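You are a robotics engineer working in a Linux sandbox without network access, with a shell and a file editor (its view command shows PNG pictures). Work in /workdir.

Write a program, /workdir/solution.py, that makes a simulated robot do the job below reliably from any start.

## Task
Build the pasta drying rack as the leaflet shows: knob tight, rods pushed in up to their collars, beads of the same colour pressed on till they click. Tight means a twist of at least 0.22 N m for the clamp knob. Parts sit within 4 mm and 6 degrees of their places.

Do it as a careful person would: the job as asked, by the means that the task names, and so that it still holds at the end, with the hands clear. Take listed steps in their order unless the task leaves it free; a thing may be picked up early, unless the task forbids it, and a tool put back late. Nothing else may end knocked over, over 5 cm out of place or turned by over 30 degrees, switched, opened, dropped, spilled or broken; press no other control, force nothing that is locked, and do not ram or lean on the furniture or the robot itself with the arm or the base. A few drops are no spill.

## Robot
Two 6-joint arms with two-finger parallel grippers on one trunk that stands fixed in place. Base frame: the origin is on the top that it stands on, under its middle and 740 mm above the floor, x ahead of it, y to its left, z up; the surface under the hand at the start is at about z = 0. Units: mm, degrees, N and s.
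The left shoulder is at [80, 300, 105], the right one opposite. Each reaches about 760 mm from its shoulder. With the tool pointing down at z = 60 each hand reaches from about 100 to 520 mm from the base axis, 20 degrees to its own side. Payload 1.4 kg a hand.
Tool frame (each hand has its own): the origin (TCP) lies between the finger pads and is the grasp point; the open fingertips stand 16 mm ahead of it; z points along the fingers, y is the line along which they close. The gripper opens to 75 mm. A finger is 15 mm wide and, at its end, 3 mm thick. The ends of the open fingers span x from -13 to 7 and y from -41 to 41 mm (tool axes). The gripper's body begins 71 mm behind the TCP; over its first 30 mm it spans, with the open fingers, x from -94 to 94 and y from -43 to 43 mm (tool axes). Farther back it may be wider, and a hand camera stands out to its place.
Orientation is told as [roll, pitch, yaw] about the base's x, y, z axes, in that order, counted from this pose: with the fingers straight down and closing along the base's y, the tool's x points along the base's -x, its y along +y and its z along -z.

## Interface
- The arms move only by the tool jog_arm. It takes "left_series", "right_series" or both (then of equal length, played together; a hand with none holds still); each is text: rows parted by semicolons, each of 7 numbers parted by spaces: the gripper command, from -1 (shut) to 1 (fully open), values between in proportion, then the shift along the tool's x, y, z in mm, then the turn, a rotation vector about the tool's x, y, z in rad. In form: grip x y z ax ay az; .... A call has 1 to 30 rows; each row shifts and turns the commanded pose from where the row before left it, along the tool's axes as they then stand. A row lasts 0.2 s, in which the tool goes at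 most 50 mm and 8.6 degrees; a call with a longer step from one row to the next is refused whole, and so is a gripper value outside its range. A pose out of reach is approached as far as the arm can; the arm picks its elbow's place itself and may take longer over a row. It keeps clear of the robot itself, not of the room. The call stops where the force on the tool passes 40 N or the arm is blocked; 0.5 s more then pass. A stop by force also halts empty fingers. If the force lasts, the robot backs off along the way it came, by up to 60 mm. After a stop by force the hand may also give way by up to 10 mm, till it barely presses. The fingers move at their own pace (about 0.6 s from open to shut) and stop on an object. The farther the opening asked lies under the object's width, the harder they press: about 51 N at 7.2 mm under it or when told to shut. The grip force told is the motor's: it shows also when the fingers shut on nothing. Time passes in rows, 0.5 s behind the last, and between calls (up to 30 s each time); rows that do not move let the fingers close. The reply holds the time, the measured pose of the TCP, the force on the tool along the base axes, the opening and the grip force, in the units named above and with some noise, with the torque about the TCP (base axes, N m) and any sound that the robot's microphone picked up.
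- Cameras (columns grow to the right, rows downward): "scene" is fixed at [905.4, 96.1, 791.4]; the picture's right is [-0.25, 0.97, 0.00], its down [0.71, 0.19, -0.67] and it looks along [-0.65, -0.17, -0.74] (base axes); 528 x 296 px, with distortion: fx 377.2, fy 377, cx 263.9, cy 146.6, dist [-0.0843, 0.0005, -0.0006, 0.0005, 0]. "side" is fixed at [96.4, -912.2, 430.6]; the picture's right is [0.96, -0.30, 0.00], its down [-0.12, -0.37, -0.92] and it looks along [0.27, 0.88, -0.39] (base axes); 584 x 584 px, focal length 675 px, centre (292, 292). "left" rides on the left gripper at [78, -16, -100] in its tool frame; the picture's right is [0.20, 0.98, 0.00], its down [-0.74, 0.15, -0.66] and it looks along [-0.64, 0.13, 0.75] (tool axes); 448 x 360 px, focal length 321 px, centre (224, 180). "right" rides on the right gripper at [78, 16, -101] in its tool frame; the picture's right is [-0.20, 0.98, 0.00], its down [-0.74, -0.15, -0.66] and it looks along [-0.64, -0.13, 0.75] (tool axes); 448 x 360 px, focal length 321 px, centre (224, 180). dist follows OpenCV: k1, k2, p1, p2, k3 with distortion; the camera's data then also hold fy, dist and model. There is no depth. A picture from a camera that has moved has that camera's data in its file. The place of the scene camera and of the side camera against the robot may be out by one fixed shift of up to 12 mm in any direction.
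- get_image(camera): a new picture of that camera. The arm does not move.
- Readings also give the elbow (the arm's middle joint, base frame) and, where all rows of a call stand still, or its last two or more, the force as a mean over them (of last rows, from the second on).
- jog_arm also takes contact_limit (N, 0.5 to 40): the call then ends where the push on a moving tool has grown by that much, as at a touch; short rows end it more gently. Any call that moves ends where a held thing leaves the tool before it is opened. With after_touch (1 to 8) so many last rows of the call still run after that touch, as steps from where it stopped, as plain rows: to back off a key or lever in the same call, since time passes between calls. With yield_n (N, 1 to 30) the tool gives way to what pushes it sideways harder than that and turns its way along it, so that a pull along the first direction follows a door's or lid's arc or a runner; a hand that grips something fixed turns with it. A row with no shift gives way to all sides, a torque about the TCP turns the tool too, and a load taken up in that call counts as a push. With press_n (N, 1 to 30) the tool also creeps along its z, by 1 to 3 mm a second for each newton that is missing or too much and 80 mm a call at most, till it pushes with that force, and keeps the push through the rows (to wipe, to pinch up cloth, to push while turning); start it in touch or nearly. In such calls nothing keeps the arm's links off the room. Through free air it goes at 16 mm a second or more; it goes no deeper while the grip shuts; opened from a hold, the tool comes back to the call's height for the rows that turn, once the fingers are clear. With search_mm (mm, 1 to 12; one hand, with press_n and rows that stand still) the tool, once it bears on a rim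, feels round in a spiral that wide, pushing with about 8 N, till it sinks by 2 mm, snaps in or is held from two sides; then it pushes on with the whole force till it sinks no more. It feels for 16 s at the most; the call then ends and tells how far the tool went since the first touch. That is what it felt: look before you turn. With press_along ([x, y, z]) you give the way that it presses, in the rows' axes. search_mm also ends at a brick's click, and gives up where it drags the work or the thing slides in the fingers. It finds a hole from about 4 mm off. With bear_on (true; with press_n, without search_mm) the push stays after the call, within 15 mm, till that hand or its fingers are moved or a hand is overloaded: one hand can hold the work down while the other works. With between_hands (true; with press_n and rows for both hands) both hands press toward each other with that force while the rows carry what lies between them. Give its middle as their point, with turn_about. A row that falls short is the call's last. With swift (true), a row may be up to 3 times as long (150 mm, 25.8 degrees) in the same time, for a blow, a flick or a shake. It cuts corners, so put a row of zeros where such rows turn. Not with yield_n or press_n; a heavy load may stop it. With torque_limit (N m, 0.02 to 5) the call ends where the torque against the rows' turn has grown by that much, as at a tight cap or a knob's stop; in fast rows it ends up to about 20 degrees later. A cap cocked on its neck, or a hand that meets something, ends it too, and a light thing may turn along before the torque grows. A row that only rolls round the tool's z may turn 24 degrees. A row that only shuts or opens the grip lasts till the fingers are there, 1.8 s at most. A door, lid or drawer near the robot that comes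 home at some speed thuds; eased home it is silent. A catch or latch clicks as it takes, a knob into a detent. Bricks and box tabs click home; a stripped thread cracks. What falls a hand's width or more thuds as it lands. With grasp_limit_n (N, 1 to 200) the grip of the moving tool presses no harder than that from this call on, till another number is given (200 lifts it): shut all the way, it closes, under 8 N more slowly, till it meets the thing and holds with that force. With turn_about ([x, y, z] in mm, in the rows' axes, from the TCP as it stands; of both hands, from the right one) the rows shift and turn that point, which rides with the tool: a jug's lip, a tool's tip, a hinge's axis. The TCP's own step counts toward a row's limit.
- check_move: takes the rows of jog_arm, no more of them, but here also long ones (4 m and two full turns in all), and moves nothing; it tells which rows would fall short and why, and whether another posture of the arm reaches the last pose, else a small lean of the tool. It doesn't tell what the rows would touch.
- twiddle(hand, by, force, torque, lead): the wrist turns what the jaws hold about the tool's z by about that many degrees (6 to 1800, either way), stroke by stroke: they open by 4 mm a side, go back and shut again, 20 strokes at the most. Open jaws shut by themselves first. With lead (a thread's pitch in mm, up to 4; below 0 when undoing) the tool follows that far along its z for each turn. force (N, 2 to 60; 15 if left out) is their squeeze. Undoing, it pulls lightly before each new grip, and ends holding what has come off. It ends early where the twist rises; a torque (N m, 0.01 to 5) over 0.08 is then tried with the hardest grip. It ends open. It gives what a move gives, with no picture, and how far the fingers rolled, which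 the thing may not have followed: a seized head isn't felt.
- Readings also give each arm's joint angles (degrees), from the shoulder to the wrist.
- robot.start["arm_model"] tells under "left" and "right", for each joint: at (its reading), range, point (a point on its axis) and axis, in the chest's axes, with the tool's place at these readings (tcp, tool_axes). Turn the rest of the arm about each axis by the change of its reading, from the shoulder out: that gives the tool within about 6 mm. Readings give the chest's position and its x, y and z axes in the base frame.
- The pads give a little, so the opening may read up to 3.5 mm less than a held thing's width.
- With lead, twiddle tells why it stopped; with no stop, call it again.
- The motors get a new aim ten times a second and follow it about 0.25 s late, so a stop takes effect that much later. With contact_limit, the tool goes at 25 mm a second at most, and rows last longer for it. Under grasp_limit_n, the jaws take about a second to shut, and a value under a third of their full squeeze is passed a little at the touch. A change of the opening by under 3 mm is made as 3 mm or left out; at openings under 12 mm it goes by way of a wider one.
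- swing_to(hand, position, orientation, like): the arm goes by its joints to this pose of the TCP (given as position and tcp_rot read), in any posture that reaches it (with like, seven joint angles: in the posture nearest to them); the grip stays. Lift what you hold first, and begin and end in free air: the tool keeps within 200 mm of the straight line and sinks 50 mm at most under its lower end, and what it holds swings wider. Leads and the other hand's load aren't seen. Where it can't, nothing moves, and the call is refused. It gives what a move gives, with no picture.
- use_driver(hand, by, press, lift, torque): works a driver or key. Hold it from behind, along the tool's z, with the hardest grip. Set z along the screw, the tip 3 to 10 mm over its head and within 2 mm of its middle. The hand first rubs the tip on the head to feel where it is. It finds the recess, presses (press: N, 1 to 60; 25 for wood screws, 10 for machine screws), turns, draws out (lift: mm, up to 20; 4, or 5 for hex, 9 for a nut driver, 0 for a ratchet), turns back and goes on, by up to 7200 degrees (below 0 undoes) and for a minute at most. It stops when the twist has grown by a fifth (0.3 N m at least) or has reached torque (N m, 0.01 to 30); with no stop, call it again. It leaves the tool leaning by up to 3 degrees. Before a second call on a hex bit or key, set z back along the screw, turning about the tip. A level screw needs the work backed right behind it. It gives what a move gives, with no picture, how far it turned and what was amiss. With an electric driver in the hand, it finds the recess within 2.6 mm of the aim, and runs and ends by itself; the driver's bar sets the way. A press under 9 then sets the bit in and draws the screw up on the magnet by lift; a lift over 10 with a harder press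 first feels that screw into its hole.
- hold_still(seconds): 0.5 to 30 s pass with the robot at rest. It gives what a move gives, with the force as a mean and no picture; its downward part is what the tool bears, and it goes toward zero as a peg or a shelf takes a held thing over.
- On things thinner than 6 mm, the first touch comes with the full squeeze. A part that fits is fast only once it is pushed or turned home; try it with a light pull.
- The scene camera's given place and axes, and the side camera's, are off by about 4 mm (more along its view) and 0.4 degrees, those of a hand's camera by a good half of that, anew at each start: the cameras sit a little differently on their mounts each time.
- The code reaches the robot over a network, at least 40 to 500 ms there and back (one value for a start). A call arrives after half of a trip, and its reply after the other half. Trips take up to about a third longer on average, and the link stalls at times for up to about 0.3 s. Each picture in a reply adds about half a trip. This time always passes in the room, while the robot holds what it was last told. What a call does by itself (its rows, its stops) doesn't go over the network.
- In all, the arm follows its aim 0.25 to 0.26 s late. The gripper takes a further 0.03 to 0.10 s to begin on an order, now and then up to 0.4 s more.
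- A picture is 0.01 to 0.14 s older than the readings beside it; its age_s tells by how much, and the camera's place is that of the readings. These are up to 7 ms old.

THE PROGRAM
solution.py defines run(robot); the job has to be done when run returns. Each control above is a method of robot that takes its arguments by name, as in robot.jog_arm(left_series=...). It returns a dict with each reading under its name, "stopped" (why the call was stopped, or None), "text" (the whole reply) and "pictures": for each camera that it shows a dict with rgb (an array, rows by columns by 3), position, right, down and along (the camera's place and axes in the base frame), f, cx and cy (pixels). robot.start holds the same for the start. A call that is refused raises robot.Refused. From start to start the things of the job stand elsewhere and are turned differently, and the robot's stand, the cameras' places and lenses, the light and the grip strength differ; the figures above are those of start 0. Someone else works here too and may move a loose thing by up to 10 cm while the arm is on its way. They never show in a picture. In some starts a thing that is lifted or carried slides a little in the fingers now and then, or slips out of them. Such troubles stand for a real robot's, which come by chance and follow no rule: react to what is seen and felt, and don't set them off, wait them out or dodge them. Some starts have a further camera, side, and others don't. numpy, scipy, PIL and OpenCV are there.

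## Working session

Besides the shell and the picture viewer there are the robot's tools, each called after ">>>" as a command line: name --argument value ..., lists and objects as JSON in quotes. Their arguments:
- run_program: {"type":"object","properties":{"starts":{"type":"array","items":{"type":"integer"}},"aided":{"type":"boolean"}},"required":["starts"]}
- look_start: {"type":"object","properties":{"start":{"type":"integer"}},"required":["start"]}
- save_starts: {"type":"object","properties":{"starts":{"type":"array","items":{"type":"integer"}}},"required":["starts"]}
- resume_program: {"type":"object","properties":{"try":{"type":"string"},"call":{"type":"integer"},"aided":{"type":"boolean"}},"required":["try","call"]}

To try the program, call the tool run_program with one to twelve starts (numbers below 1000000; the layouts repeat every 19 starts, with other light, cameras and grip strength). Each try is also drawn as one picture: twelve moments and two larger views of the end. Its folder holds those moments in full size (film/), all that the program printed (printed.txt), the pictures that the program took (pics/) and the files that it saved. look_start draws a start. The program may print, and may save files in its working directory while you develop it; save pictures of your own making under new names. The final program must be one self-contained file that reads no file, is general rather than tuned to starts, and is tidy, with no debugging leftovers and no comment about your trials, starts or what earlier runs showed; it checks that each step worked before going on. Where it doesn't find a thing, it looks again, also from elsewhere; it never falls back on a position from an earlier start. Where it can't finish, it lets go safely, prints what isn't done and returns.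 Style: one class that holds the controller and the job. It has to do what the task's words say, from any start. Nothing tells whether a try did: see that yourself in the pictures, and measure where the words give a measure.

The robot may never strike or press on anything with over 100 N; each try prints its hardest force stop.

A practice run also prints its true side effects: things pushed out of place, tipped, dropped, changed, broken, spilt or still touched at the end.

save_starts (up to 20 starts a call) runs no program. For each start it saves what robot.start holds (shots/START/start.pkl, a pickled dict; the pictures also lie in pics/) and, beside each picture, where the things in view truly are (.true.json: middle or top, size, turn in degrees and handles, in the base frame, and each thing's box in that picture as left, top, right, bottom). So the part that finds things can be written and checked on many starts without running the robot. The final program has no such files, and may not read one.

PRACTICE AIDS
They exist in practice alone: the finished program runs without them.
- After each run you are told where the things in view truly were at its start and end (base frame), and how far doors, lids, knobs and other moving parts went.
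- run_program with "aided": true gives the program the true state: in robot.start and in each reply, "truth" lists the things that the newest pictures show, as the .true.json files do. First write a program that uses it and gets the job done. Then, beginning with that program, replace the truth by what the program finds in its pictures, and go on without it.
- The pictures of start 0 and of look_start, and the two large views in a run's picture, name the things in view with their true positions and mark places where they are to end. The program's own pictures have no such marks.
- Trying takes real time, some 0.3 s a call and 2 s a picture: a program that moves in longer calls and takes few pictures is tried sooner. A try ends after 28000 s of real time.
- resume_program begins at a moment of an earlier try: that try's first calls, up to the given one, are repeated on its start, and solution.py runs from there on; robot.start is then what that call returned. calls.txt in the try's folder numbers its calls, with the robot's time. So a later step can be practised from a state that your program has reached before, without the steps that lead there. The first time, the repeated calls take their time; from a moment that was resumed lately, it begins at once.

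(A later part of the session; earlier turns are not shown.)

```bash
cd /workdir && cat src/h_hands.py src/f_move.py
```

```text
    # ------------------------------------------------------------ choosing grasps

    def handiest(self, hand, ways, obstacles, gap, limit):
        """Of several ways, each a list of the tool's poses, the cost and the number of the easiest under a limit."""
        best = (limit, None)
        for cost, i in sorted((strain(self.arms[hand], way[0]), i) for i, way in enumerate(ways)):
            if cost >= best[0]:
                break
            best = min(best, (cost + self.trouble(hand, ways[i], obstacles, gap), i), key=lambda choice: choice[0])
        return best

    def best_seat(self, hand, name, grasp, limit=np.inf, parent=None, obstacles=None):
        """Of the seated poses that look the same, the cost of the easiest for a part held so, and that pose."""
        seat = SEATS[name]
        parent = self.place(seat.parent) if parent is None else parent
        if obstacles is None:
            obstacles = self.obstacles(hand, [name, OTHER[hand], seat.parent, "beam", "disc"])
        seats = [seat.local @ same for same in kind_of(name).sames]
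        ways = [[parent @ shifted(local, -back * seat.way) @ grasp for back in np.linspace(0, seat.over + HOVER, 3)]
                for local in seats]
        cost, i = self.handiest(hand, ways, obstacles, width_in(name, grasp) + 6, limit)
        return (np.inf, None) if i is None else (cost, seats[i])

    def best_reach(self, hand, name, lying, grasp, limit=np.inf):
        """Of the grasps that are alike on a part that lies so, the cost of the easiest, and that grasp."""
        kind = kind_of(name)
        tools = [lying @ same @ grasp for same in kind.sames]
        ways = [[T, T @ pose(-APPROACH / 2 * Z), T @ pose(-APPROACH * Z), shifted(T, LIFT * Z)] for T in tools]
        obstacles = self.obstacles(hand, [name, OTHER[hand]])
        cost, i = self.handiest(hand, ways, obstacles, width_in(name, grasp) + kind.opening, limit)
        return (np.inf, None) if i is None else (cost, kind.sames[i] @ grasp)

    def plan_grasp(self, name):
        """The hand and the tool's pose on a part by which it is best taken from where it lies to its seat."""
        kind, best = kind_of(name), (MOST_TROUBLE, None, None)
        for (rank, grasp), hand in product(enumerate(kind.grasps), kind.hands):
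            cost = 0.7 * rank + 2 * kind.hands.index(hand)
            cost += self.best_seat(hand, name, grasp, best[0] - cost)[0]
            more, grasp = self.best_reach(hand, name, self.place(name), grasp, best[0] - cost)
            if grasp is not None:
                best = (cost + more, hand, grasp)
        return best[1:]

    def free_rests(self, name, near):
        """Poses in which a part could lie on the table or the tray clear of all else, nearest to a point first."""
        shape, others = self.things[name].shape, self.solids([name])
        spots = sorted(grid(np.arange(140, 540, 35), np.arange(-400, 401, 35), 0), key=lambda spot: np.linalg.norm(spot - near))
        for spot, rest in product(spots, [rests_of(name)[i] for i in kind_of(name).lays]):
            for turn in range(0, 360, 15) if len(rest.turns) + len(rest.twins) > 1 else [0]:
                T = flat(*spot, turn) @ rest.T
                corners = apply(T, grid(*np.array([shape.low, shape.high]).T))
                levels = {level for corner in corners for level in self.ground(corner)}
                if levels in ({0}, {TRAY_TOP}):
                    T = shifted(T, levels.pop() * Z)
                    if all(gap_between((shape, shifted(T, 25 * Z)), body, 18) >= 18
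                           and (body[0].paint == PAINTS.index("tray") or gap_between((shape, T), body, 18) >= 18)
                           for body in others):
                        yield T

    def laying_pose(self, hand, name, grasp, rest, limit):
        """The pose in which a hand that holds a part so can let go of it for it to come to a rest, or None."""
        shape = self.things[name].shape
        for tilt in kind_of(name).tilts:
            askew = turned(grasp, spin(grasp[:3, 1], tilt), shape.centre)
            _, laid = self.best_reach(hand, name, shifted(rest, 0.2 * abs(tilt) * Z), askew, limit)
            if laid is not None:
                T = rest @ laid @ inv(grasp)
                return shifted(T, (apply(rest, shape.cloud)[:, 2].min() - apply(T, shape.cloud)[:, 2].min()) * Z)
        return None

    def lay_anew(self, name, gives):
        """Lays a part down so that it can then be taken by one of the given pairs of a hand and a grasp."""
        if name in self.holdings():
            takes = [(self.holdings()[name], inv(self.things[name].local))]
        else:
            choices = [(*self.best_reach(hand, name, self.place(name), grasp, MOST_TROUBLE / 2), hand)
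                       for hand, grasp in product(HANDS, kind_of(name).holds)]
            takes = [(hand, grasp) for _, grasp, hand in sorted(choices, key=lambda choice: choice[0]) if grasp is not None]
        need(gives and takes, f"no hand can move the {name}")
        near = 300 * X + 0.7 * Y * np.mean([self.arms[hand].foot[1] for hand in {takes[0][0], *kind_of(name).hands[:1]}])
        for limit, count in ((8, 400), (MOST_TROUBLE / 2, 1500)):
            for rest in islice(self.free_rests(name, near), count):
                if any(self.best_reach(other, name, rest, give, limit)[1] is not None for other, give in gives):
                    for hand, grasp in takes[:5]:
                        T = self.laying_pose(hand, name, grasp, rest, limit)
                        if T is not None:
                            if name not in self.holdings():
                                self.pick(hand, name, grasp)
                            return self.lay(hand, name, T, rest)
        need(False, f"there is no room to turn the {name} round")

    # ------------------------------------------------------------ handling

    def take_in_hand(self, hand, name):
        """The jaws have centred the part and squared it."""
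        kind, arm, local = kind_of(name), self.arms[hand], inv(self.place(hand)) @ self.place(name)
        for axis in kind.axes:
            direction = local[:3, :3] @ axis
            square = direction * ((0, 1, 0) if abs(direction[1]) > 0.7 else (1, 0, 1))
            local = turned(local, align(direction, square), np.zeros(3))
        spread = adjoint(inv(local))
        self.put(name, hand, shifted(local, -Y * local[1, 3]), spread @ doubt((1.5, 0.3, 1.5), (0.8, 2, 0.8)) @ spread.T)
        self.things[name].freedom = spread @ doubt((6, 0.5, 6), (1.5, 8, 1.5)) @ spread.T
        arm.held, arm.width = name, arm.gap

    def see_or_lose(self, hand, name):
        """Looks at a part. One that doesn't show where it should be counts as lost, or else the rack under it."""
        seen = self.look(hand, *self.rack_with(name))[name]
        if seen is False:
            self.things["base" if name in self.fitted else name].lost = True
            need(False, f"the {name} is not where it was")
        return seen

    def rack_with(self, name):
        """The things to look at along with a part."""
        return ["base", *filter(self.fitted.__contains__, ("post", "beam")), name] if name in self.fitted else [name]

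    def grip(self, hand, name, grasp):
        """Goes to a part and shuts the jaws on it."""
        arm, width = self.arms[hand], width_in(name, grasp)
        self.make_room(hand, self.place(name))
        self.set_gap(hand, width + kind_of(name).opening)
        need(self.travel(hand, self.place(name) @ grasp @ pose(-APPROACH * Z)), f"there is no way to the {name}")
        for back in (18, 0):
            self.see_or_lose(hand, name)
            self.weigh(hand)
            self.move(hand, self.place(name) @ grasp @ pose(-back * Z), 8)
        self.settle(hand, self.place(name) @ grasp, within=1.3)
        self.set_gap(hand, 0)
        if abs(arm.gap - width + 1) > 3.5:
            self.set_gap(hand, width + kind_of(name).opening)
            self.move(hand, self.place(hand) @ pose(-APPROACH * Z), 10)
            self.see_or_lose(hand, name)
            need(False, f"the jaws missed the {name}")
        self.take_in_hand(hand, name)

    def pick(self, hand, name, grasp):
        self.grip(hand, name, grasp)
        self.move(hand, shifted(self.place(hand), LIFT * Z), 8)
        self.look(hand)

    def let_go(self, hand, opening):
        """Ends any push, opens the jaws so much wider and draws the tool back along the fingers."""
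        arm = self.arms[hand]
        arm.held = None
        self.move(hand, self.place(hand))
        self.set_gap(hand, arm.gap + opening)
        self.move(hand, self.place(hand) @ pose(-45 * Z), 10)

    def tool_for(self, name, T):
        """Where the tool must be for the part in its jaws to be at T."""
        return T @ inv(self.things[name].local)

    def lay(self, hand, name, T, rest):
        """Sets a part down at T and lets it come to its rest."""
        self.make_room(hand, T)
        need(self.travel(hand, self.tool_for(name, shifted(T, LIFT * Z))), f"there is no way to lay the {name} down")
        self.look(hand)
        self.move(hand, self.tool_for(name, shifted(T, 4 * Z)), 8)
        self.weigh(hand)
        self.move(hand, self.tool_for(name, shifted(T, -2 * Z)), 3)
        self.put_lying(name, rest, 4, 3)
        self.let_go(hand, kind_of(name).opening)
        self.see_or_lose(hand, name)

    def fetch(self, name):
        """Gets a part into a hand that can take it to its seat; where no hand can, it is laid down anew first."""
        kind, hand = kind_of(name), self.holdings().get(name)
        if hand and self.best_seat(hand, name, inv(self.things[name].local))[0] < MOST_TROUBLE:
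            return hand
        self.locate(name)
        if hand or self.plan_grasp(name)[0] is None:
            self.lay_anew(name, [(other, grasp) for other, grasp in product(kind.hands, kind.grasps)
                                 if self.best_seat(other, name, grasp)[0] < MOST_TROUBLE / 2])
        hand, grasp = self.plan_grasp(name)
        need(hand, f"no hand can take the {name}")
        self.pick(hand, name, grasp)
        return hand

    # ------------------------------------------------------------ planning

    def aim(self, hand, T, near=None):
        """The joint readings at which the tool truly is at T, or None where that is out of reach."""
        arm = self.arms[hand]
        q = solve_joints(arm, shifted(T, -arm.shift), near)
        q = None if q is None else q - joint_errors(arm, q)
        return q if joint_room(arm, q) > 1.5 and q[2] > 12 else None

    def bodies(self, hand, q, gap=None):
        """The arm's foot and links and its gripper in a posture."""
        arm = self.arms[hand]
        T, _, _, links = chain(arm, q + joint_errors(arm, q))
        gripper = hand_shape(round(arm.gap if gap is None else gap))
        return [(shape, shifted(place, arm.shift)) for shape, place in (*zip(arm.links, links), (gripper, T))]

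    def carried(self, name, hand):
        parent = self.things[name].parent
        return parent == hand or parent in self.things and self.carried(parent, hand)

    def obstacles(self, hand, but=()):
        """All that an arm must keep clear of, but for the named things; of an arm that is named the foot stays."""
        bodies = self.solids([*but, *(name for name in self.things if self.carried(name, hand))])
        return bodies + self.bodies(OTHER[hand], self.arms[OTHER[hand]].q)[:1 if OTHER[hand] in but else None]

    def load(self, hand, T):
        """What the hand holds, with the tool at T."""
        held = self.arms[hand].held
        return [(self.things[held].shape, T @ self.things[held].local)] if held else []

    def clearance(self, hand, q, obstacles, limit, gap=None, load=True):
        """The least distance, up to the limit, of the arm and its load from the obstacles, the table and itself."""
        bodies = self.bodies(hand, q, gap)
        moving = bodies[-1:] + (self.load(hand, bodies[-1][1]) if load else [])
        T, _, _, links = chain(self.arms[hand], q)
        for own in zip(self.arms[hand].links[:2], links):
            limit = gap_between((bodies[-1][0], T), own, limit + self.guard) - self.guard
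        for body in moving:
            limit = min(limit, apply(body[1], body[0].cloud)[:, 2].min())
        for body, own in product(moving[1:], bodies[:2]):
            limit = gap_between(body, own, limit)
        for body, obstacle in product(moving + bodies[1:-1], obstacles):
            guard = min(body[0].guard, obstacle[0].guard)
            limit = gap_between(body, obstacle, limit + guard) - guard
        return limit

    def trouble(self, hand, poses, obstacles, gap):
        """How awkward it is to take the tool through the poses: 0 with room all round, infinite if it can't be."""
        arm, postures = self.arms[hand], [None]
        for T in poses:
            postures.append(self.aim(hand, T, postures[-1]))
            if postures[-1] is None:
                return np.inf
        room = min(joint_room(arm, q) for q in postures[1:])
        clear = min(self.clearance(hand, q, obstacles, 8, gap, False) for q in postures[1:])
        return np.inf if clear < 0.5 else max(12 - room, 0) ** 2 / 10 + (8 - clear) ** 2 / 5

    def route(self, hand, goal, margin):
        """Postures by which the arm gets to the goal posture clear of everything, or None."""
        arm, obstacles = self.arms[hand], self.obstacles(hand)
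        ends = [self.clearance(hand, q, obstacles, margin) - 1.5 for q in (arm.q, goal)]
        if ends[1] < -5:
            return None
        nodes = [arm.q, goal, (arm.q + goal) / 2]
        nodes += [q - (0, lift, 0, 0, 0, 0) for q in nodes for lift in (7, 15, 28)]
        nodes += [nodes[self.random.integers(len(nodes))] + self.random.normal(size=6) * (22, 14, 14, 18, 12, 30)
                  - (0, 12, 0, 0, 0, 0) for _ in range(70)]
        nodes = nodes[:2] + [q for q in nodes[2:] if joint_room(arm, q) > 4 and 20 < q[2] < 150 and q[1] > -60]
        scale = np.array([6, 6, 5, 3, 2.5, 2])
        cost = np.linalg.norm((np.array(nodes)[:, None] - nodes) * scale, axis=2) + 40
        free, tried = set(), set()
        while len(tried) < 150:
            lengths, before = dijkstra(cost, indices=0, return_predecessors=True)
            if not np.isfinite(lengths[1]):
                break
            way = [1]
            while way[0]:
                way.insert(0, before[way[0]])
            for a, b in zip(way, way[1:]):
                if (a, b) not in free:
                    tried.add((a, b))
                    if b > 1 and self.clearance(hand, nodes[b], obstacles, margin) < margin:
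                        cost[b] = cost[:, b] = np.inf
                        break
                    steps = np.linspace(nodes[a], nodes[b], int(cost[a, b] / 16) + 2)[1:-1]
                    needs = [min(margin, *(ends[i] + 0.12 * np.linalg.norm((q - nodes[i]) * scale) for i in (0, 1)))
                             for q in steps]
                    if any(self.clearance(hand, steps[i], obstacles, margin) < needs[i]
                           for i in self.random.permutation(len(steps))):
                        cost[a, b] = cost[b, a] = np.inf
                        break
                    free.add((a, b))
            else:
                return [nodes[i] for i in way]
        return None

    # ------------------------------------------------------------ moving

    def drive(self, ways, **options):
        """Leads each hand's command through its poses; the reply also tells whether all were played."""
        count, before = max(map(len, ways.values())), {hand: (self.arms[hand].q, self.aimed(hand)) for hand in ways}
        ways = {hand: [self.arms[hand].command, *poses, *poses[-1:] * (count - len(poses))] for hand, poses in ways.items()}
        for first in range(0, count, 30):
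            parts = {hand: poses[first:first + 31] for hand, poses in ways.items()}
            series = {hand + "_series": ";".join(" ".join(f"{value:.5f}" for value in (self.arms[hand].grip, *offset(a, b)))
                                                 for a, b in zip(poses, poses[1:])) for hand, poses in parts.items()}
            reply = self.read(self.robot.jog_arm(**series, **options))
            short = re.search(r"out of reach.*?row (\d+)", reply["text"])
            reply["done"] = not (reply["stopped"] or short)
            for hand, poses in parts.items():
                self.arms[hand].command = blend(*poses[int(short[1]) - 1:][:2], 0.5) if short else poses[-1]
            if not reply["done"]:
                break
        for hand, (q, aimed) in before.items():
            arm = self.arms[hand]
            if reply["done"]:
                arm.slack = np.where(np.abs(arm.q - q) > 0.08, FRICTION * np.sign(arm.q - q),
                                     np.clip(arm.slack + self.aimed(hand) - aimed, -FRICTION, FRICTION))
            else:
                self.take_stock(hand, reply["stopped"])
        for name, hand in self.holdings().items():
            if self.arms[hand].gap < self.arms[hand].width - 4:
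                self.lose_hold(hand, name)
        return reply

    def take_stock(self, hand, stopped):
        """After a call that ended early. A stop sets the command to the tool's pose, and a free tool hangs under it."""
        arm = self.arms[hand]
        arm.push = arm.slack = np.zeros(6)
        if stopped:
            arm.command = arm.reading
        elif np.linalg.norm(arm.force) < FREE_FORCE:
            arm.command = chain(arm, arm.q + arm.sag)[0]
        else:
            arm.push = self.aimed(hand) - arm.q - arm.sag

    def lose_hold(self, hand, name):
        """A part has left the jaws: it stays in its hole if it was far enough in, and else it has to be found again."""
        seat, self.arms[hand].held = SEATS[name], None
        if name in self.fitted or self.near_seat(name, seat.stays, 4):
            self.leave_in(name, 0 if seat.way[2] else self.short_of_seat(name))
        else:
            self.attach(name, None)
            self.things[name].lost = True
        need(False, f"the {name} slipped out of the fingers")

    def aimed(self, hand):
        """The joint angles that the arm is told to take."""
        arm = self.arms[hand]
        q = solve_joints(arm, arm.command, arm.q)
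        return arm.q if q is None else q

    def pause(self, hand, rows=1, **options):
        return self.drive({hand: [self.arms[hand].command] * rows}, **options)

    def weigh(self, hand, share=0.6):
        """Notes how the joints sag under their command; for a tool that hangs free.

        A lead far beyond any sag means that the robot has not taken over all of the rows."""
        arm = self.arms[hand]
        lead = self.aimed(hand) - arm.q - arm.slack - arm.push
        if np.abs(lead).max() > 3.5 and np.linalg.norm(arm.force) < FREE_FORCE:
            arm.command = chain(arm, arm.q + arm.sag + arm.slack + arm.push)[0]
        else:
            arm.sag = arm.sag + share * (np.clip(lead, -1.2, 1.2) - arm.sag)

    def swing(self, hand, postures):
        """Goes through postures, straight in the joints."""
        arm = self.arms[hand]
        steps = np.vstack([np.linspace(a, b, 12)[:-1] for a, b in zip(postures, postures[1:])] + postures[-1:])
        arm.push = np.zeros(6)
        reply = self.drive({hand: paced([arm.command] + [chain(arm, q)[0] for q in steps[1:]], 30 if arm.held else 45)})
        last = postures[-1] - postures[-2]
        arm.play = np.where(np.abs(last) > 1, np.sign(last), arm.play)
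        arm.slack = FRICTION * arm.play
        self.refresh(hand)
        self.weigh(hand)
        return reply["done"]

    def travel(self, hand, T, margin=14.0):
        """Takes the tool to T on a free way."""
        goal = self.aim(hand, T)
        way = None if goal is None else self.route(hand, goal, margin) or self.route(hand, goal, margin / 2)
        return way is not None and self.swing(hand, way)

    def commands(self, hand, poses, pace, force=(0, 0, 0), twist=(0, 0, 0), point=(0, 0, 0)):
        """The commands that take the tool straight through the poses in spite of the joints' friction and sag,
        and have it end pushing with a force and a twist at a point of the tool."""
        arm = self.arms[hand]
        postures = [arm.q]
        for T in paced([arm.true, *poses], pace):
            q = solve_joints(arm, shifted(T, -arm.shift), postures[-1])
            postures.append(postures[-1] if q is None else q - joint_errors(arm, q))
        slack, push, commands = arm.slack, flex(arm, postures[-1], force, twist, point), [arm.command]
        for before, q, share in zip(postures, postures[1:], np.linspace(0, 1, len(postures))[1:]):
            slack = np.clip(slack + 4 * (q - before), -FRICTION, FRICTION)
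            lead = arm.sag + slack + arm.push + share * (push - arm.push)
            command = chain(arm, np.clip(q + lead, arm.limits[0] + 0.3, arm.limits[1] - 0.3))[0]
            count = int(size_of(offset(commands[-1], command))[1] / max(pace / 5, 2)) + 1
            commands += [blend(commands[-1], command, part) for part in np.linspace(0, 1, count + 1)[1:]]
        arm.push = push
        return commands[1:]

    def move(self, hand, T, pace=15.0, force=(0, 0, 0), twist=(0, 0, 0), point=(0, 0, 0), **options):
        """Takes the tool straight to T."""
        return self.drive({hand: self.commands(hand, [T], pace, force, twist, point)}, **options)

    def settle(self, hand, goal, point=(0, 0, 0), within=1.0, tries=3, free=(0, 0, 0)):
        """Works a free tool on until a point of it is where it would be at the goal.

        A miss along the direction free counts for less."""
        for _ in range(tries):
            self.weigh(hand)
            miss = apply(self.place(hand), point) - apply(goal, point)
            if (np.linalg.norm(miss - 0.7 * (miss @ free) * np.asarray(free)) < within
                    and size_of(offset(self.place(hand), goal))[1] < 1.2 * within):
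                return True
            if not self.move(hand, goal, 8)["done"]:
                break
        return False

    def set_gap(self, hand, gap, force=None):
        self.arms[hand].grip = float(np.clip(2 * gap / FULL_GAP - 1, -1, 1))
        return self.pause(hand, **({"grasp_limit_n": force} if force else {}))

    def go_see(self, hand, points, distance, toward=None, lean=10.0, row=115, extra=()):
        """Takes the camera to where it has the points in sight, as near as may be to the wished direction.

        The arm also keeps clear of the extra bodies."""
        arm, points = self.arms[hand], np.atleast_2d(points)
        middle, mount = points.mean(0), self.things[hand + " camera"].local
        toward = self.swerve + (bearing(arm, middle) if toward is None else toward)
        sight = unit((0, (row - 180) / 321, 1))
        obstacles, failures = self.obstacles(hand), 0
        blockers = [(*body, 0) for body in obstacles if gap_between(body, (POINT, pose(middle)), 12) >= 12]
        choices = sorted(product((0, 12, -12, 25, -25, 45, -45, 70, -70), (0, 10, -10, 20, 32), (1, 1.15, 0.87, 1.35)),
                         key=lambda c: abs(c[0]) + 1.3 * abs(c[1]) + 90 * abs(c[2] - 1))
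        for turn, more, scale in choices:
            R = heading(toward + turn, lean + more)
            T = pose(middle - R @ apply(mount, scale * distance * sight), R)
            q = self.aim(hand, T)
            if (q is not None and q[1] > -50 and self.clearance(hand, q, [*obstacles, *extra], 18) >= 18
                    and hidden((T @ mount)[:3, 3], points, blockers).mean() < 0.3):
                if self.travel(hand, T):
                    return True
                failures += 1
                if failures > 3:
                    break
        return False

    def go_home(self, hand, margin, turn=-10):
        goal = self.lookout(hand, turn)
        if np.abs(goal - self.arms[hand].q).max() < 5:
            return True
        way = self.route(hand, goal, margin)
        return way is not None and self.swing(hand, way)

    def park(self, hand, turn=-10):
        """Takes a hand up and back; the other one makes way for it if need be."""
        for margin in (14, 7, 3):
            if self.go_home(hand, margin, turn) or self.go_home(OTHER[hand], margin) and self.go_home(hand, margin, turn):
                return
        need(False, f"the {hand} hand found no way back")

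    def make_room(self, hand, goal=None):
        """Parks the other hand, unless it holds something; it turns away where this one's goal is on its side."""
        other = self.arms[OTHER[hand]]
        if not other.held:
            self.park(OTHER[hand], -95 if goal is not None and goal[1, 3] / other.foot[1] > 0.5 else -10)
```

```bash
cd /workdir && cat src/b_vision.py src/c_parts.py
```

```text
def ramp(value, low, high):
    return np.clip((value - low) / (high - low), 0, 1)


def paint_maps(rgb):
    """For each paint, how well each pixel agrees with it (0 to 1)."""
    smooth = cv2.GaussianBlur(rgb.astype(np.float32), (0, 0), 0.8)
    level = np.log(smooth + 6)
    warm, gold = level[..., 0] - level[..., 1], level[..., 1] - level[..., 2]
    bright = smooth.max(2)
    washed = ramp(bright, 235, 252)
    maps = {
        "any": np.ones_like(warm),
        "tray": ramp(warm - 0.1 * gold, 0.02, -0.06) * ramp(warm, -0.36, -0.26) * ramp(gold, 0.2, 0.32)
        * ramp(gold, 1.15, 0.95),
        "wood": ramp(gold + 0.25 * washed, 0.5, 0.6) * ramp(gold - 1.5 * warm, 0.05, 0.17) * ramp(bright, 35, 60)
        * ramp(warm + 0.2 * washed, 0.14, 0.22) * ramp(gold - 2 * warm - 0.15 * washed, 0.5, 0.35),
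        "brown": ramp(warm, 0.32, 0.42) * ramp(gold - 0.75 * warm, -0.1, 0.1),
        "dark": ramp(bright, 150, 90) * ramp(warm, -0.04, 0.04) * ramp(warm, 0.34, 0.24) * ramp(gold, 0.62, 0.48),
        "paper": ramp(bright, 70, 110) * ramp(warm, -0.06, 0.0) * ramp(warm + gold, 0.62, 0.48) * ramp(gold, 0.0, 0.08),
        "red": ramp(warm, 0.35, 0.55) * ramp(gold - 0.75 * warm, 0.1, -0.05),
        "yellow": ramp(gold - 2 * warm, 0.35, 0.55) * ramp(warm, -0.06, 0.02) * ramp(gold, 0.55, 0.7)
        * ramp(bright, 50, 90),
        "green": ramp(warm - 0.5 * gold, -0.44, -0.6) * ramp(warm, -0.08, -0.18),
        "blue": ramp(gold + warm, 0.2, -0.05),
    }
    return np.stack([maps[name] for name in PAINTS], -1).astype(np.float32)


def new_view(picture):
    """A picture without its lens's distortion, with the camera's given pose and the paint maps."""
    rgb, centre = np.asarray(picture["rgb"]), np.array([picture["cx"], picture["cy"]]) - 0.5
    if picture.get("dist") is not None:
        lens = np.array([[picture["f"], 0, centre[0]], [0, picture["f"], centre[1]], [0, 0, 1]])
        rgb = cv2.undistort(rgb, lens, np.asarray(picture["dist"], float))
    axes = Rotation.from_matrix(np.array([picture["right"], picture["down"], picture["along"]]).T).as_matrix()
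    smooth = cv2.GaussianBlur(rgb.astype(np.float32), (0, 0), 0.6)
    return SimpleNamespace(T=pose(picture["position"], axes), f=picture["f"], centre=centre, rgb=rgb, smooth=smooth,
                           coarse=np.log(cv2.GaussianBlur(smooth, (0, 0), 1.0) + 30), paints=paint_maps(rgb))


def patched(shots):
    """One picture from (picture, bodies) pairs of a fixed camera, each pixel from where the bodies are farthest."""
    view, rooms = new_view(shots[0][0]), []
    for _, bodies in shots:
        free = np.ones(view.rgb.shape[:2], np.uint8)
        for shape, T in bodies:
            corners = np.clip(project(view, apply(T, shape.cloud)), -5000, 5000).astype(np.int32)
            cv2.fillConvexPoly(free, cv2.convexHull(corners), 0)
        rooms.append(cv2.distanceTransform(free, cv2.DIST_L2, 3) - cv2.distanceTransform(1 - free, cv2.DIST_L2, 3))
    choice = np.argmax(rooms, axis=0)[None, ..., None]
    return dict(shots[0][0], rgb=np.take_along_axis(np.array([shot[0]["rgb"] for shot in shots]), choice, 0)[0])


def paint_at(view, pixels, paints):
    """Agreement of the pixels (one row of them for each entry of paints) with those paints."""
    height, width = view.rgb.shape[:2]
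    column = np.clip(np.rint(pixels[..., 0]), 0, width - 1).astype(int)
    row = np.clip(np.rint(pixels[..., 1]), 0, height - 1).astype(int)
    return view.paints[row, column, paints.reshape((-1,) + (1,) * (pixels.ndim - 2))]


def outline(view, shape, T, blockers):
    """The shape's edge points that the view should show; borders are those at which their paint ends."""
    eye = view.T[:3, 3]
    points, outs, paints = visible_edges(shape, apply(inv(T), eye))
    world = apply(T, points)
    pixels = project(view, world)
    keep = in_frame(view, pixels, 4) & ((world - eye) @ view.T[:3, 2] > 20)
    keep[keep] = ~hidden(eye, world[keep], [(shape, T, -0.3), *blockers])
    world, outs = world[keep], outs[keep] @ T[:3, :3].T
    beyond = 2 * (world + 2 * outs) - eye
    alike = [(shape, T, 0), *(body for body in blockers if body[0].paint == shape.paint)]
    borders = (paints[keep] > 0) & ((paints[keep] != shape.paint) | ~hidden(eye, beyond, alike))
    return SimpleNamespace(points=points[keep], pixels=pixels[keep], normals=unit((outs @ view.T[:3, :3])[:, :2]),
                           outs=outs, paints=paints[keep], borders=borders, share=keep.sum() / max(len(keep), 1))


def edge_profiles(view, edges, reach):
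    """For the places along each edge point's normal: their worth with and nearly without the paint, and offsets."""
    steps = np.arange(-reach - 2, reach + 3)
    line = edges.pixels[:, None] + steps[:, None] * edges.normals[:, None]
    along = edges.normals[:, None, ::-1] * (1.2, -1.2)
    colour = sum(sample(view.smooth, line + k * along) for k in (-1, 0, 1)) / 3
    slope = np.linalg.norm(colour[:, 2:] - colour[:, :-2], axis=2)
    before, middle, after = slope[:, :-2], slope[:, 1:-1], slope[:, 2:]
    peak = (middle >= before) & (middle > after)
    places = steps[2:-2] + np.where(peak, 0.5 * (after - before) / np.maximum(2 * middle - before - after, 1e-3), 0)
    contrast = middle / (colour[:, 2:-2].mean(2) + 30)
    own = paint_at(view, line[:, 2:-2] - 2 * edges.normals[:, None], edges.paints)
    own *= 1 - edges.borders[:, None] * paint_at(view, line[:, 2:-2] + 2.5 * edges.normals[:, None], edges.paints)
    strength = peak * ramp(contrast, 0.05, 0.2) * in_frame(view, line[:, 2:-2])
    return strength * (0.35 + 0.65 * own), strength * (0.75 + 0.25 * own), places


def edge_slopes(view, T, edges):
    """How far each edge point moves along its normal, in pixels, for a nudge of the shape."""
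    in_view = inv(view.T) @ T
    local = apply(in_view, edges.points)
    n, depth = edges.normals, local[:, 2:]
    push = np.c_[n, -(n * local[:, :2]).sum(1, keepdims=True) / depth] * view.f / depth @ in_view[:3, :3]
    return np.c_[push, np.cross(edges.points, push)]


def fit_edges(view, shape, start, expected, spread, blockers, reach=8):
    """Fits a shape to the picture's edges, from start on, held to expected by the covariance spread."""
    T, firmness = start, np.linalg.inv(spread + np.diag([1e-4] * 3 + [1e-8] * 3))
    for reach in (reach, max(reach // 2, 3), 3, 2):
        edges = outline(view, shape, T, blockers)
        if len(edges.points) < 10:
            return None
        worth, strength, places = edge_profiles(view, edges, reach + 1)
        slopes, pull = edge_slopes(view, T, edges), offset(T, expected)
        rows, step = np.arange(len(worth)), np.zeros(6)
        for width in np.geomspace(reach * 0.6, max(reach * 0.2, 0.6), 5):
            miss = places - (slopes @ step)[:, None]
            votes = worth / (1 + (miss / width) ** 2) ** 2
            best = votes.argmax(1)
            weight = votes[rows, best] / (0.6 + width) ** 2
            information = slopes.T @ (slopes * weight[:, None])
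            step = np.linalg.solve(information + firmness, slopes.T @ (weight * places[rows, best]) + firmness @ pull)
        T = nudge(T, step)
    support = (strength * np.exp(-(miss / 1.3) ** 2)).max(1)
    colours = paint_at(view, edges.pixels - 2 * edges.normals, edges.paints)[edges.paints >= PAINTS.index("red")]
    return SimpleNamespace(T=T, information=information, match=support.mean(), count=len(support), edges=edges,
                           support=support, colours=colours)


def best_fit(view, shape, starts, expected, spread, blockers, reach):
    fits = [fit_edges(view, shape, start, expected, spread, blockers, reach) for start in starts]
    return max(filter(None, fits), key=lambda fit: fit.match * fit.count ** 0.3, default=None)


def sight_doubt(view, fit):
    """How wrong a fit's distance may be, since blur and rounded edges change a thing's size in the picture."""
    sight = apply(inv(fit.T), view.T[:3, 3]) - fit.edges.points.mean(0)
    sight = np.r_[sight * 0.6 / np.ptp(fit.edges.pixels, axis=0).mean(), 0, 0, 0]
    return np.outer(sight, sight)


def border_score(view, inner, outer, paints):
    """For points just inside and outside of a border: how well the picture shows the paint ending there."""
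    inner, outer = project(view, inner), project(view, outer)
    seen = in_frame(view, inner) & in_frame(view, outer)
    contrast = ramp(np.linalg.norm(sample(view.coarse, inner) - sample(view.coarse, outer), axis=-1), 0.08, 0.3)
    return (seen * (0.3 * contrast + 0.7 * (paint_at(view, inner, paints) - paint_at(view, outer, paints)))).sum(0)


def border_points(view, shape, T, count):
    """Some points on a shape's borders, whether in the picture or not, their ways outward and their paints."""
    wide = SimpleNamespace(T=pose(view.T[:3, 3], align(Z, T[:3, 3] - view.T[:3, 3])), f=0.1, centre=view.centre,
                           rgb=view.rgb)
    edges = outline(wide, shape, T, [])
    rows = np.flatnonzero(edges.borders)
    if len(rows):
        shares = np.cumsum(np.bincount(edges.paints[rows])[edges.paints[rows]] ** -0.6)
        rows = rows[np.searchsorted(shares, np.linspace(0, shares[-1], count))]
    return apply(T, edges.points[rows]), edges.outs[rows], edges.paints[rows]


def search_places(view, shape, rests, centre, reach, step, count=5):
    """The likeliest poses of a shape that lies as one of the rests, shifted to within reach of centre."""
    cells = int(np.ceil(reach / 80))
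    middles = (np.arange(cells) - (cells - 1) / 2) * 2 * reach / cells
    shifts, found = grid(*[np.arange(-reach / cells, reach / cells + 1, step)] * 2, 0), []
    for middle, rest in product(grid(centre[0] + middles, centre[1] + middles, 0), rests):
        points, outs, paints = border_points(view, shape, shifted(rest, middle), 60)
        points, outs = points[:, None] + shifts, 0.7 * step * outs[:, None]
        score = border_score(view, points - outs, points + outs, paints) / 60
        found.append((score.max(), shifted(rest, middle + shifts[score.argmax()])))
    return sorted(found, key=lambda entry: -entry[0])[:count]


def search_tilt(views, bodies):
    """The turn of a camera, the same in all of its views, by which they agree best with the known bodies."""
    turns = Rotation.from_rotvec(np.radians(grid(*[np.arange(-9, 9.1, 0.75)] * 2, np.arange(-7.5, 8, 1.5))))
    score = 0
    for view, (shape, T) in product(views, bodies):
        points, outs, paints = border_points(view, shape, T, 50)
        ends = [np.einsum("kji,nj->nki", turns.as_matrix(), apply(inv(view.T), points + side * outs))
                for side in (-6, 6)]
        score = score + border_score(view, *(apply(view.T, end) for end in ends), paints)
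    return turns[score.argmax()].as_matrix()


# ---------------------------------------------------------------- the parts (sizes in mm)

HANDS = ("left", "right")
HOLES = {"red": -88.0, "yellow": -42.0, "green": 42.0, "blue": 88.0}
BASE_TOP, TRAY_TOP, HOLDER_TOP = 30.0, 16.0, 8.0
POST_FOOT, POST_SHOULDER, POST_NECK, POST_TOP = 22.0, 130.5, 155.3, 181.0
BEAM_HALF = np.array([108.0, 15.0, 13.0])
DISC_TOP, KNOB_TOP = 12.0, 30.0
ROD_TIP, COLLAR_FACE = 120.0, -15.0
ARM_GUARD = 12.0


def base_shape():
    shape = new_shape("wood")
    add_box(shape, "wood", (-95, -75, 3), (95, 75, BASE_TOP))
    add_outline(shape, "wood", rectangle(14.2, 9.2, BASE_TOP), Z, inside=False)
    return shape


def tray_shape():
    shape = new_shape("tray")
    add_box(shape, "tray", (-120, -120, 0), (120, 120, TRAY_TOP))
    return shape


def holder_shape():
    shape = new_shape("tray")
    add_box(shape, "tray", (-100, -140, 0), (100, 140, HOLDER_TOP))
    for y in (-75, 75):
        add_box(shape, "tray", (-95, y - 4.8, HOLDER_TOP), (95, y + 4.8, 24), bottom=False)
    return shape


def leaflet_shape():
    """The leaning sheet and its stand; the origin is the middle of the sheet's foot."""
    shape = new_shape("paper")
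    sheet = np.array([(0, -210, 2), (0, 210, 2), (111, 210, 265), (111, -210, 265)], float)
    add_solid(shape, np.vstack([sheet, grid(193, [-210, 210], 0)]), 10)
    add_outline(shape, "paper", sheet, unit((-265, 0, 111)))
    return shape


def post_shape():
    shape = new_shape("brown")
    add_box(shape, "brown", (-13.4, -9, 0), (13.4, 9, POST_FOOT))
    add_box(shape, "brown", (-17.55, -13.05, POST_FOOT), (17.55, 13.05, POST_SHOULDER), 1.7)
    add_box(shape, "brown", (-12.7, -8.1, POST_SHOULDER), (12.7, 8.1, POST_NECK), 1, bottom=False)
    add_lathe(shape, "any", Z, [(POST_NECK, 3.5), (POST_TOP - 0.7, 3.5), (POST_TOP, 2.9)], [2])
    return shape


def beam_shape():
    """x runs from the red hole to the blue one; the rings are on the -y side."""
    shape = new_shape("wood")
    side, top = BEAM_HALF[1:]
    add_box(shape, "wood", -BEAM_HALF, BEAM_HALF, 1)
    add_outline(shape, "wood", rectangle(13.2, 8.2, top), Z, inside=False)
    for colour, x in HOLES.items():
        add_outline(shape, colour, [(x - 11, -12, top), (x + 11, -12, top), (x, 12, top)], Z)
        add_circle(shape, colour, np.array([x, -side, 0]), -Y, 11)
        add_circle(shape, "any", np.array([x, -side, 0]), -Y, 5.2)
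        add_circle(shape, "wood", np.array([x, side, 0]), Y, 5.2, inside=False)
    return shape


def disc_shape():
    shape = new_shape("brown")
    add_lathe(shape, "brown", Z, [(0, 18.2), (DISC_TOP, 18.2)], [0, 1])
    add_circle(shape, "brown", DISC_TOP * Z, Z, 4.3, inside=False)
    return shape


def knob_shape():
    shape = new_shape("dark")
    add_lathe(shape, "dark", Z, [(0, 9.7), (16, 9.7)], [0])
    add_lathe(shape, "dark", Z, [(16, 14.9), (17.5, 16.2), (KNOB_TOP - 2, 16.2), (KNOB_TOP, 14.2)], soft=range(4))
    return shape


def rod_shape(colour):
    """y runs from the head to the tip."""
    shape = new_shape("wood")
    add_lathe(shape, "wood", Y, [(107.9, 3.7), (ROD_TIP - 1, 3.7), (ROD_TIP, 2.9)], [2])
    add_lathe(shape, "wood", Y, [(COLLAR_FACE, 5), (107.9, 5)], [1])
    add_lathe(shape, "wood", Y, [(-97.7, 5), (-23, 5)])
    add_lathe(shape, colour, Y, [(-23, 9.2), (COLLAR_FACE, 9.2)], [0, 1])
    add_lathe(shape, colour, Y, [(-118.7, 6.3), (-113.1, 10.65), (-103.5, 10.65), (-97.7, 6)], soft=range(4))
    return shape


def bead_shape(colour):
    """The bore opens toward -y."""
    shape = new_shape(colour)
    add_lathe(shape, colour, Y, [(-10.6, 8.2), (-7.3, 10.65), (6.2, 10.65), (10.5, 7.3)], [0], [1, 2, 3])
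    add_circle(shape, colour, -10.6 * Y, -Y, 4.1, inside=False)
    return shape


@lru_cache(maxsize=None)
def hand_shape(gap, camera=True):
    """The gripper in its tool frame."""
    shape = new_shape(guard=ARM_GUARD)
    levels = [(16, -5, 6.4, 2.6), (13, -10, 6.5, 3), (-13, -28, 7.4, 6.8), (-30, -40, 8, 13.2), (-48, -76, 9, 20),
              (-49, -94, 11, 22), (-62, -94, 11, 22)]
    for side in (1, -1):
        for part in (levels[:3], levels[2:4], levels[3:5], levels[5:]):
            add_solid(shape, np.vstack([grid([x0, x1], [side * gap / 2, side * (gap / 2 + thick)], z)
                                        for z, x0, x1, thick in part]))
    add_solid(shape, grid([-90, 8], [-45, 45], [-85, -56]), 8)
    add_solid(shape, np.vstack([(-44, 0, z) + 33 * ring(Z, 8) for z in (-85, -190)]), 10)
    if camera:
        add_solid(shape, grid([62, 96], [-33, 33], [-118, -84]), 8)
        add_solid(shape, np.vstack([grid(62, [-22, 22], [-118, -100]), grid(-14, [-10, 10], [-150, -130])]), 10)
    return shape


def finger_outline():
    """The open fingers as their own camera sees them."""
    shape = new_shape()
    for side in (1, -1):
        points = np.array([(6.3, 40.1, 15.1), (7.3, 44.3, -13.1), (8.3, 54.5, -40), (-10.5, 37.9, 12),
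                           (-39.8, 37.9, -30), (6.3, 37.9, 15.1)]) * (1, side, 1)
        for a, b, inward in ((0, 1, -side * Y), (1, 2, -side * Y), (3, 4, side * Y), (5, 0, -Z)):
            add_edge(shape, "any", points[a], points[b], X, X, inward)
    return shape


def tube_shape(a, b, radius, guard=0.0):
    shape = new_shape(guard=guard)
    ball = np.vstack([ring(Z, 8), np.eye(3), -np.eye(3), unit(grid(*[[-1, 1]] * 3))]) * radius
    add_solid(shape, np.vstack([a + ball, b + ball]), 15)
    return shape


POINT = tube_shape(np.zeros(3), np.zeros(3), 1)
PLAY = doubt(0.4, (0.2, 0.2, 1))


def new_rest(height, turns=(0,), twins=(), tilt=(0, 0, 0), give=(0.3, 0.1), level=None):
    """A way in which a thing may lie: its origin at a height over the ground, tilted by so many degrees.

    A search tries the turns and then the twins, which hardly change the outline. give tells by how many mm and
    degrees it may lie askew, and level the only ground on which it can lie so."""
    return SimpleNamespace(T=pose(height * Z, rot(np.radians(tilt))), turns=turns, twins=twins, give=give, level=level)


RESTS = {
    "tray": [new_rest(0, range(-45, 45, 8), level=0)],
    "holder": [new_rest(0, range(-40, 41, 5), level=0)],
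    "leaflet": [new_rest(0, range(-30, 31, 5), level=0)],
    "base": [new_rest(0, range(-90, 90, 10), level=0)],
    "post": [new_rest(-12, range(-90, 90, 30), [90], level=TRAY_TOP), new_rest(0, range(-90, 90, 30), [90]),
             new_rest(12.7, range(0, 360, 6), [180], 90 * X, (2, 2)), new_rest(17.3, range(0, 360, 6), [180], 90 * Y, (2, 2))],
    "beam": [new_rest(13, range(0, 360, 6), [180]), new_rest(18, range(0, 360, 6), [180], give=(4, 4))],
    "disc": [new_rest(0), new_rest(13, range(0, 360, 30), (), 45 * X, (3, 10))],
    "knob": [new_rest(0), new_rest(16.2, range(0, 360, 30), (), 90 * Y), new_rest(KNOB_TOP, tilt=180 * X),
             new_rest(9.2, range(0, 360, 30), (), 70 * Y, (1, 4))],
    "rod": [new_rest(21, range(0, 360, 4), level=HOLDER_TOP), new_rest(8.6, range(0, 360, 4), (), -1.3 * X, (3, 2))],
    "bead": [new_rest(10, twins=range(30, 360, 30)), new_rest(10.8, tilt=90 * X), new_rest(10.5, tilt=-90 * X)],
}


def rests_of(name):
    return RESTS[name.split()[-1]]


def grips(point, yaws, leans, ahead=0.0):
    """Poses of the tool that have a point of the part so far ahead of the TCP."""
    return [pose(point, heading(yaw, lean)) @ pose(-ahead * Z) for yaw in yaws for lean in leans]


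def new_kind(hands, widths, opening, axes, sames, grasps, holds=(), lays=(0,), tilts=(0,), play=PLAY):
    """How a kind of part is handled.

    widths: its size between the jaws along each of its axes; opening: how much wider the jaws open for it;
    axes: those that the jaws square; sames: the turns about the first axis that leave it looking the same;
    grasps: the tool's poses on it for fitting it, best first; holds: further ones, for laying it down anew;
    lays: the numbers of the rests in which it may be laid down; tilts: how far askew it may then be let go;
    play: how loosely it sits once it is fitted."""
    return SimpleNamespace(hands=hands, widths=np.array(widths), opening=opening, axes=axes, grasps=grasps, lays=lays,
                           holds=[*holds, *grasps], tilts=tilts, play=play,
                           sames=[pose(R=spin(axes[0], turn)) for turn in sames])


def kind_of(name):
    return KINDS[name.split()[-1]]


def width_in(name, grasp):
    return np.linalg.norm(kind_of(name).widths * grasp[:3, 1])


def new_seat(parent, place, way, tip, depth, over, stays, probes, force, watch=None, wiggle=0.0):
    """Where a part sits on its parent and the way by which it goes there.

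    Its tip meets the parent a depth before the seat. It is clear of the parent farther off than over, and it stays
    by itself nearer than stays. It goes in by stages, as deep as the probes tell, and home with a force.
    watch: the points of the parent to keep in sight meanwhile, and the camera's distance, direction and lean.
    wiggle: by how many degrees a part that has to be square is turned to and fro where it catches."""
    return SimpleNamespace(parent=parent, local=pose(place), way=way, tip=np.array(tip), depth=depth, over=over,
                           stays=stays, probes=probes, force=force, watch=watch, wiggle=wiggle)


APPROACH, LIFT, HOVER = 50.0, 30.0, 14.0
KNOB_TRAVEL, KNOB_PITCH = 7.0, 1.25
UPSIDE_DOWN = RESTS["knob"][2].T
KINDS = {
    "post": new_kind(HANDS, (34.6, 25.5, 0), 28, (Z, X), (0, 180),
                     grips((0, 0, 116), (0, 90), (25, 32, 40, 18)) + grips((0, 0, 105), (0, 90), (65, 78), 9),
                     lays=(2, 3), play=doubt((0.3, 0.3, 0.2), (0.1, 0.1, 0.5))),
    "beam": new_kind(HANDS, (0, 30, 26), 26, (X, Z), (0,), grips((0, 0, 7), [0], (32, 38, 43, 25)),
                     grips((0, 0, 7), (0, 180), (0, 15))),
    "disc": new_kind(HANDS, (37, 37, 12), 19, (Z,), range(0, 360, 15), grips((-8, 0, 18.8), [0], (30, 38)),
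                     grips((0, 0, 6), [0], (0, 15, 50, 65, 80), 13), tilts=(0, 20, 35)),
    "knob": new_kind(HANDS, (32, 32, 30), 22, (Z,), range(0, 360, 15),
                     grips((-4, 0, 25), [0], (35, 42, 28)) + grips((0, 0, 22.5), [0], (50, 58), 5),
                     [inv(UPSIDE_DOWN) @ hold for hold in grips((0, 0, 7), [0], (45, 38), 14)]
                     + grips((0, 0, 23), [0], (0, 15, 70), 8), lays=(0, 1), tilts=(0, -20, 20)),
    "rod": new_kind(("right",), (10, 0, 10), 30, (Y,), range(0, 360, 10),
                    grips((0, -48, 1), [90], (30, 20, 10, 40, 25, 15, 0)) + grips((0, -46, 0), [90], (30, 20, 10), 11),
                    [hold for y in (-46, 10) for hold in grips((0, y, 0), (90, -90), (0, 20), 11)],
                    lays=(1,), play=doubt((0.3, 1.5, 0.3), 1)),
    "bead": new_kind(("left",), (20.5, 21, 20.5), 20, (Y,), range(0, 360, 10), grips((0, 0.5, 0), [-90], (30, 20, 10, 40), 12.5),
                     grips((0, 0, 0), (90, -90), (0, 20, -15, -25, 45, 60), 12.5), tilts=(0, 20)),
}
STEADYING = [grasp for y in (-80, -66) for grasp in grips((0, y, 1), [90], (30, 20, 40, 10))]
COLOURS = ("blue", "green", "yellow", "red")
SEATS = {
    "post": new_seat("base", (0, 0, 8), -Z, (0, 0, 0), 22, 22, 15, (8, 22), 4, (grid(0, 0, (30, 55)), 230, 70, 15), 3),
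    "beam": new_seat("post", (0, 0, 143), -Z, (0, 0, -13), 25, 51, 40, (8, 25), 5, (grid(0, 0, (150, 175)), 230, 70, 35), 4),
    "disc": new_seat("post", (0, 0, 156), -Z, (0, 0, 0), 25, 25, 19, (8, 25), 4, (grid(0, 0, (165, 190)), 230, 70, 35)),
    "knob": new_seat("post", (0, 0, 168), -Z, (0, 0, 0), 13, 13, 9, (8,), 4, (grid(0, 0, (175, 195)), 230, 70, 35)),
    **{colour + " rod": new_seat("beam", (x, 0, 0), Y, (0, ROD_TIP, 0), 135, 135, 100, (12, 26, 48, 75, 105, 135), 1,
                                 (grid(x, (-55, -90), 0), 290, 40, 32)) for colour, x in HOLES.items()},
    **{colour + " bead": new_seat(colour + " rod", (0, 119, 0), -Y, (0, -11, 0), 12, 25, -9, (10,), 26) for colour in HOLES},
}
```

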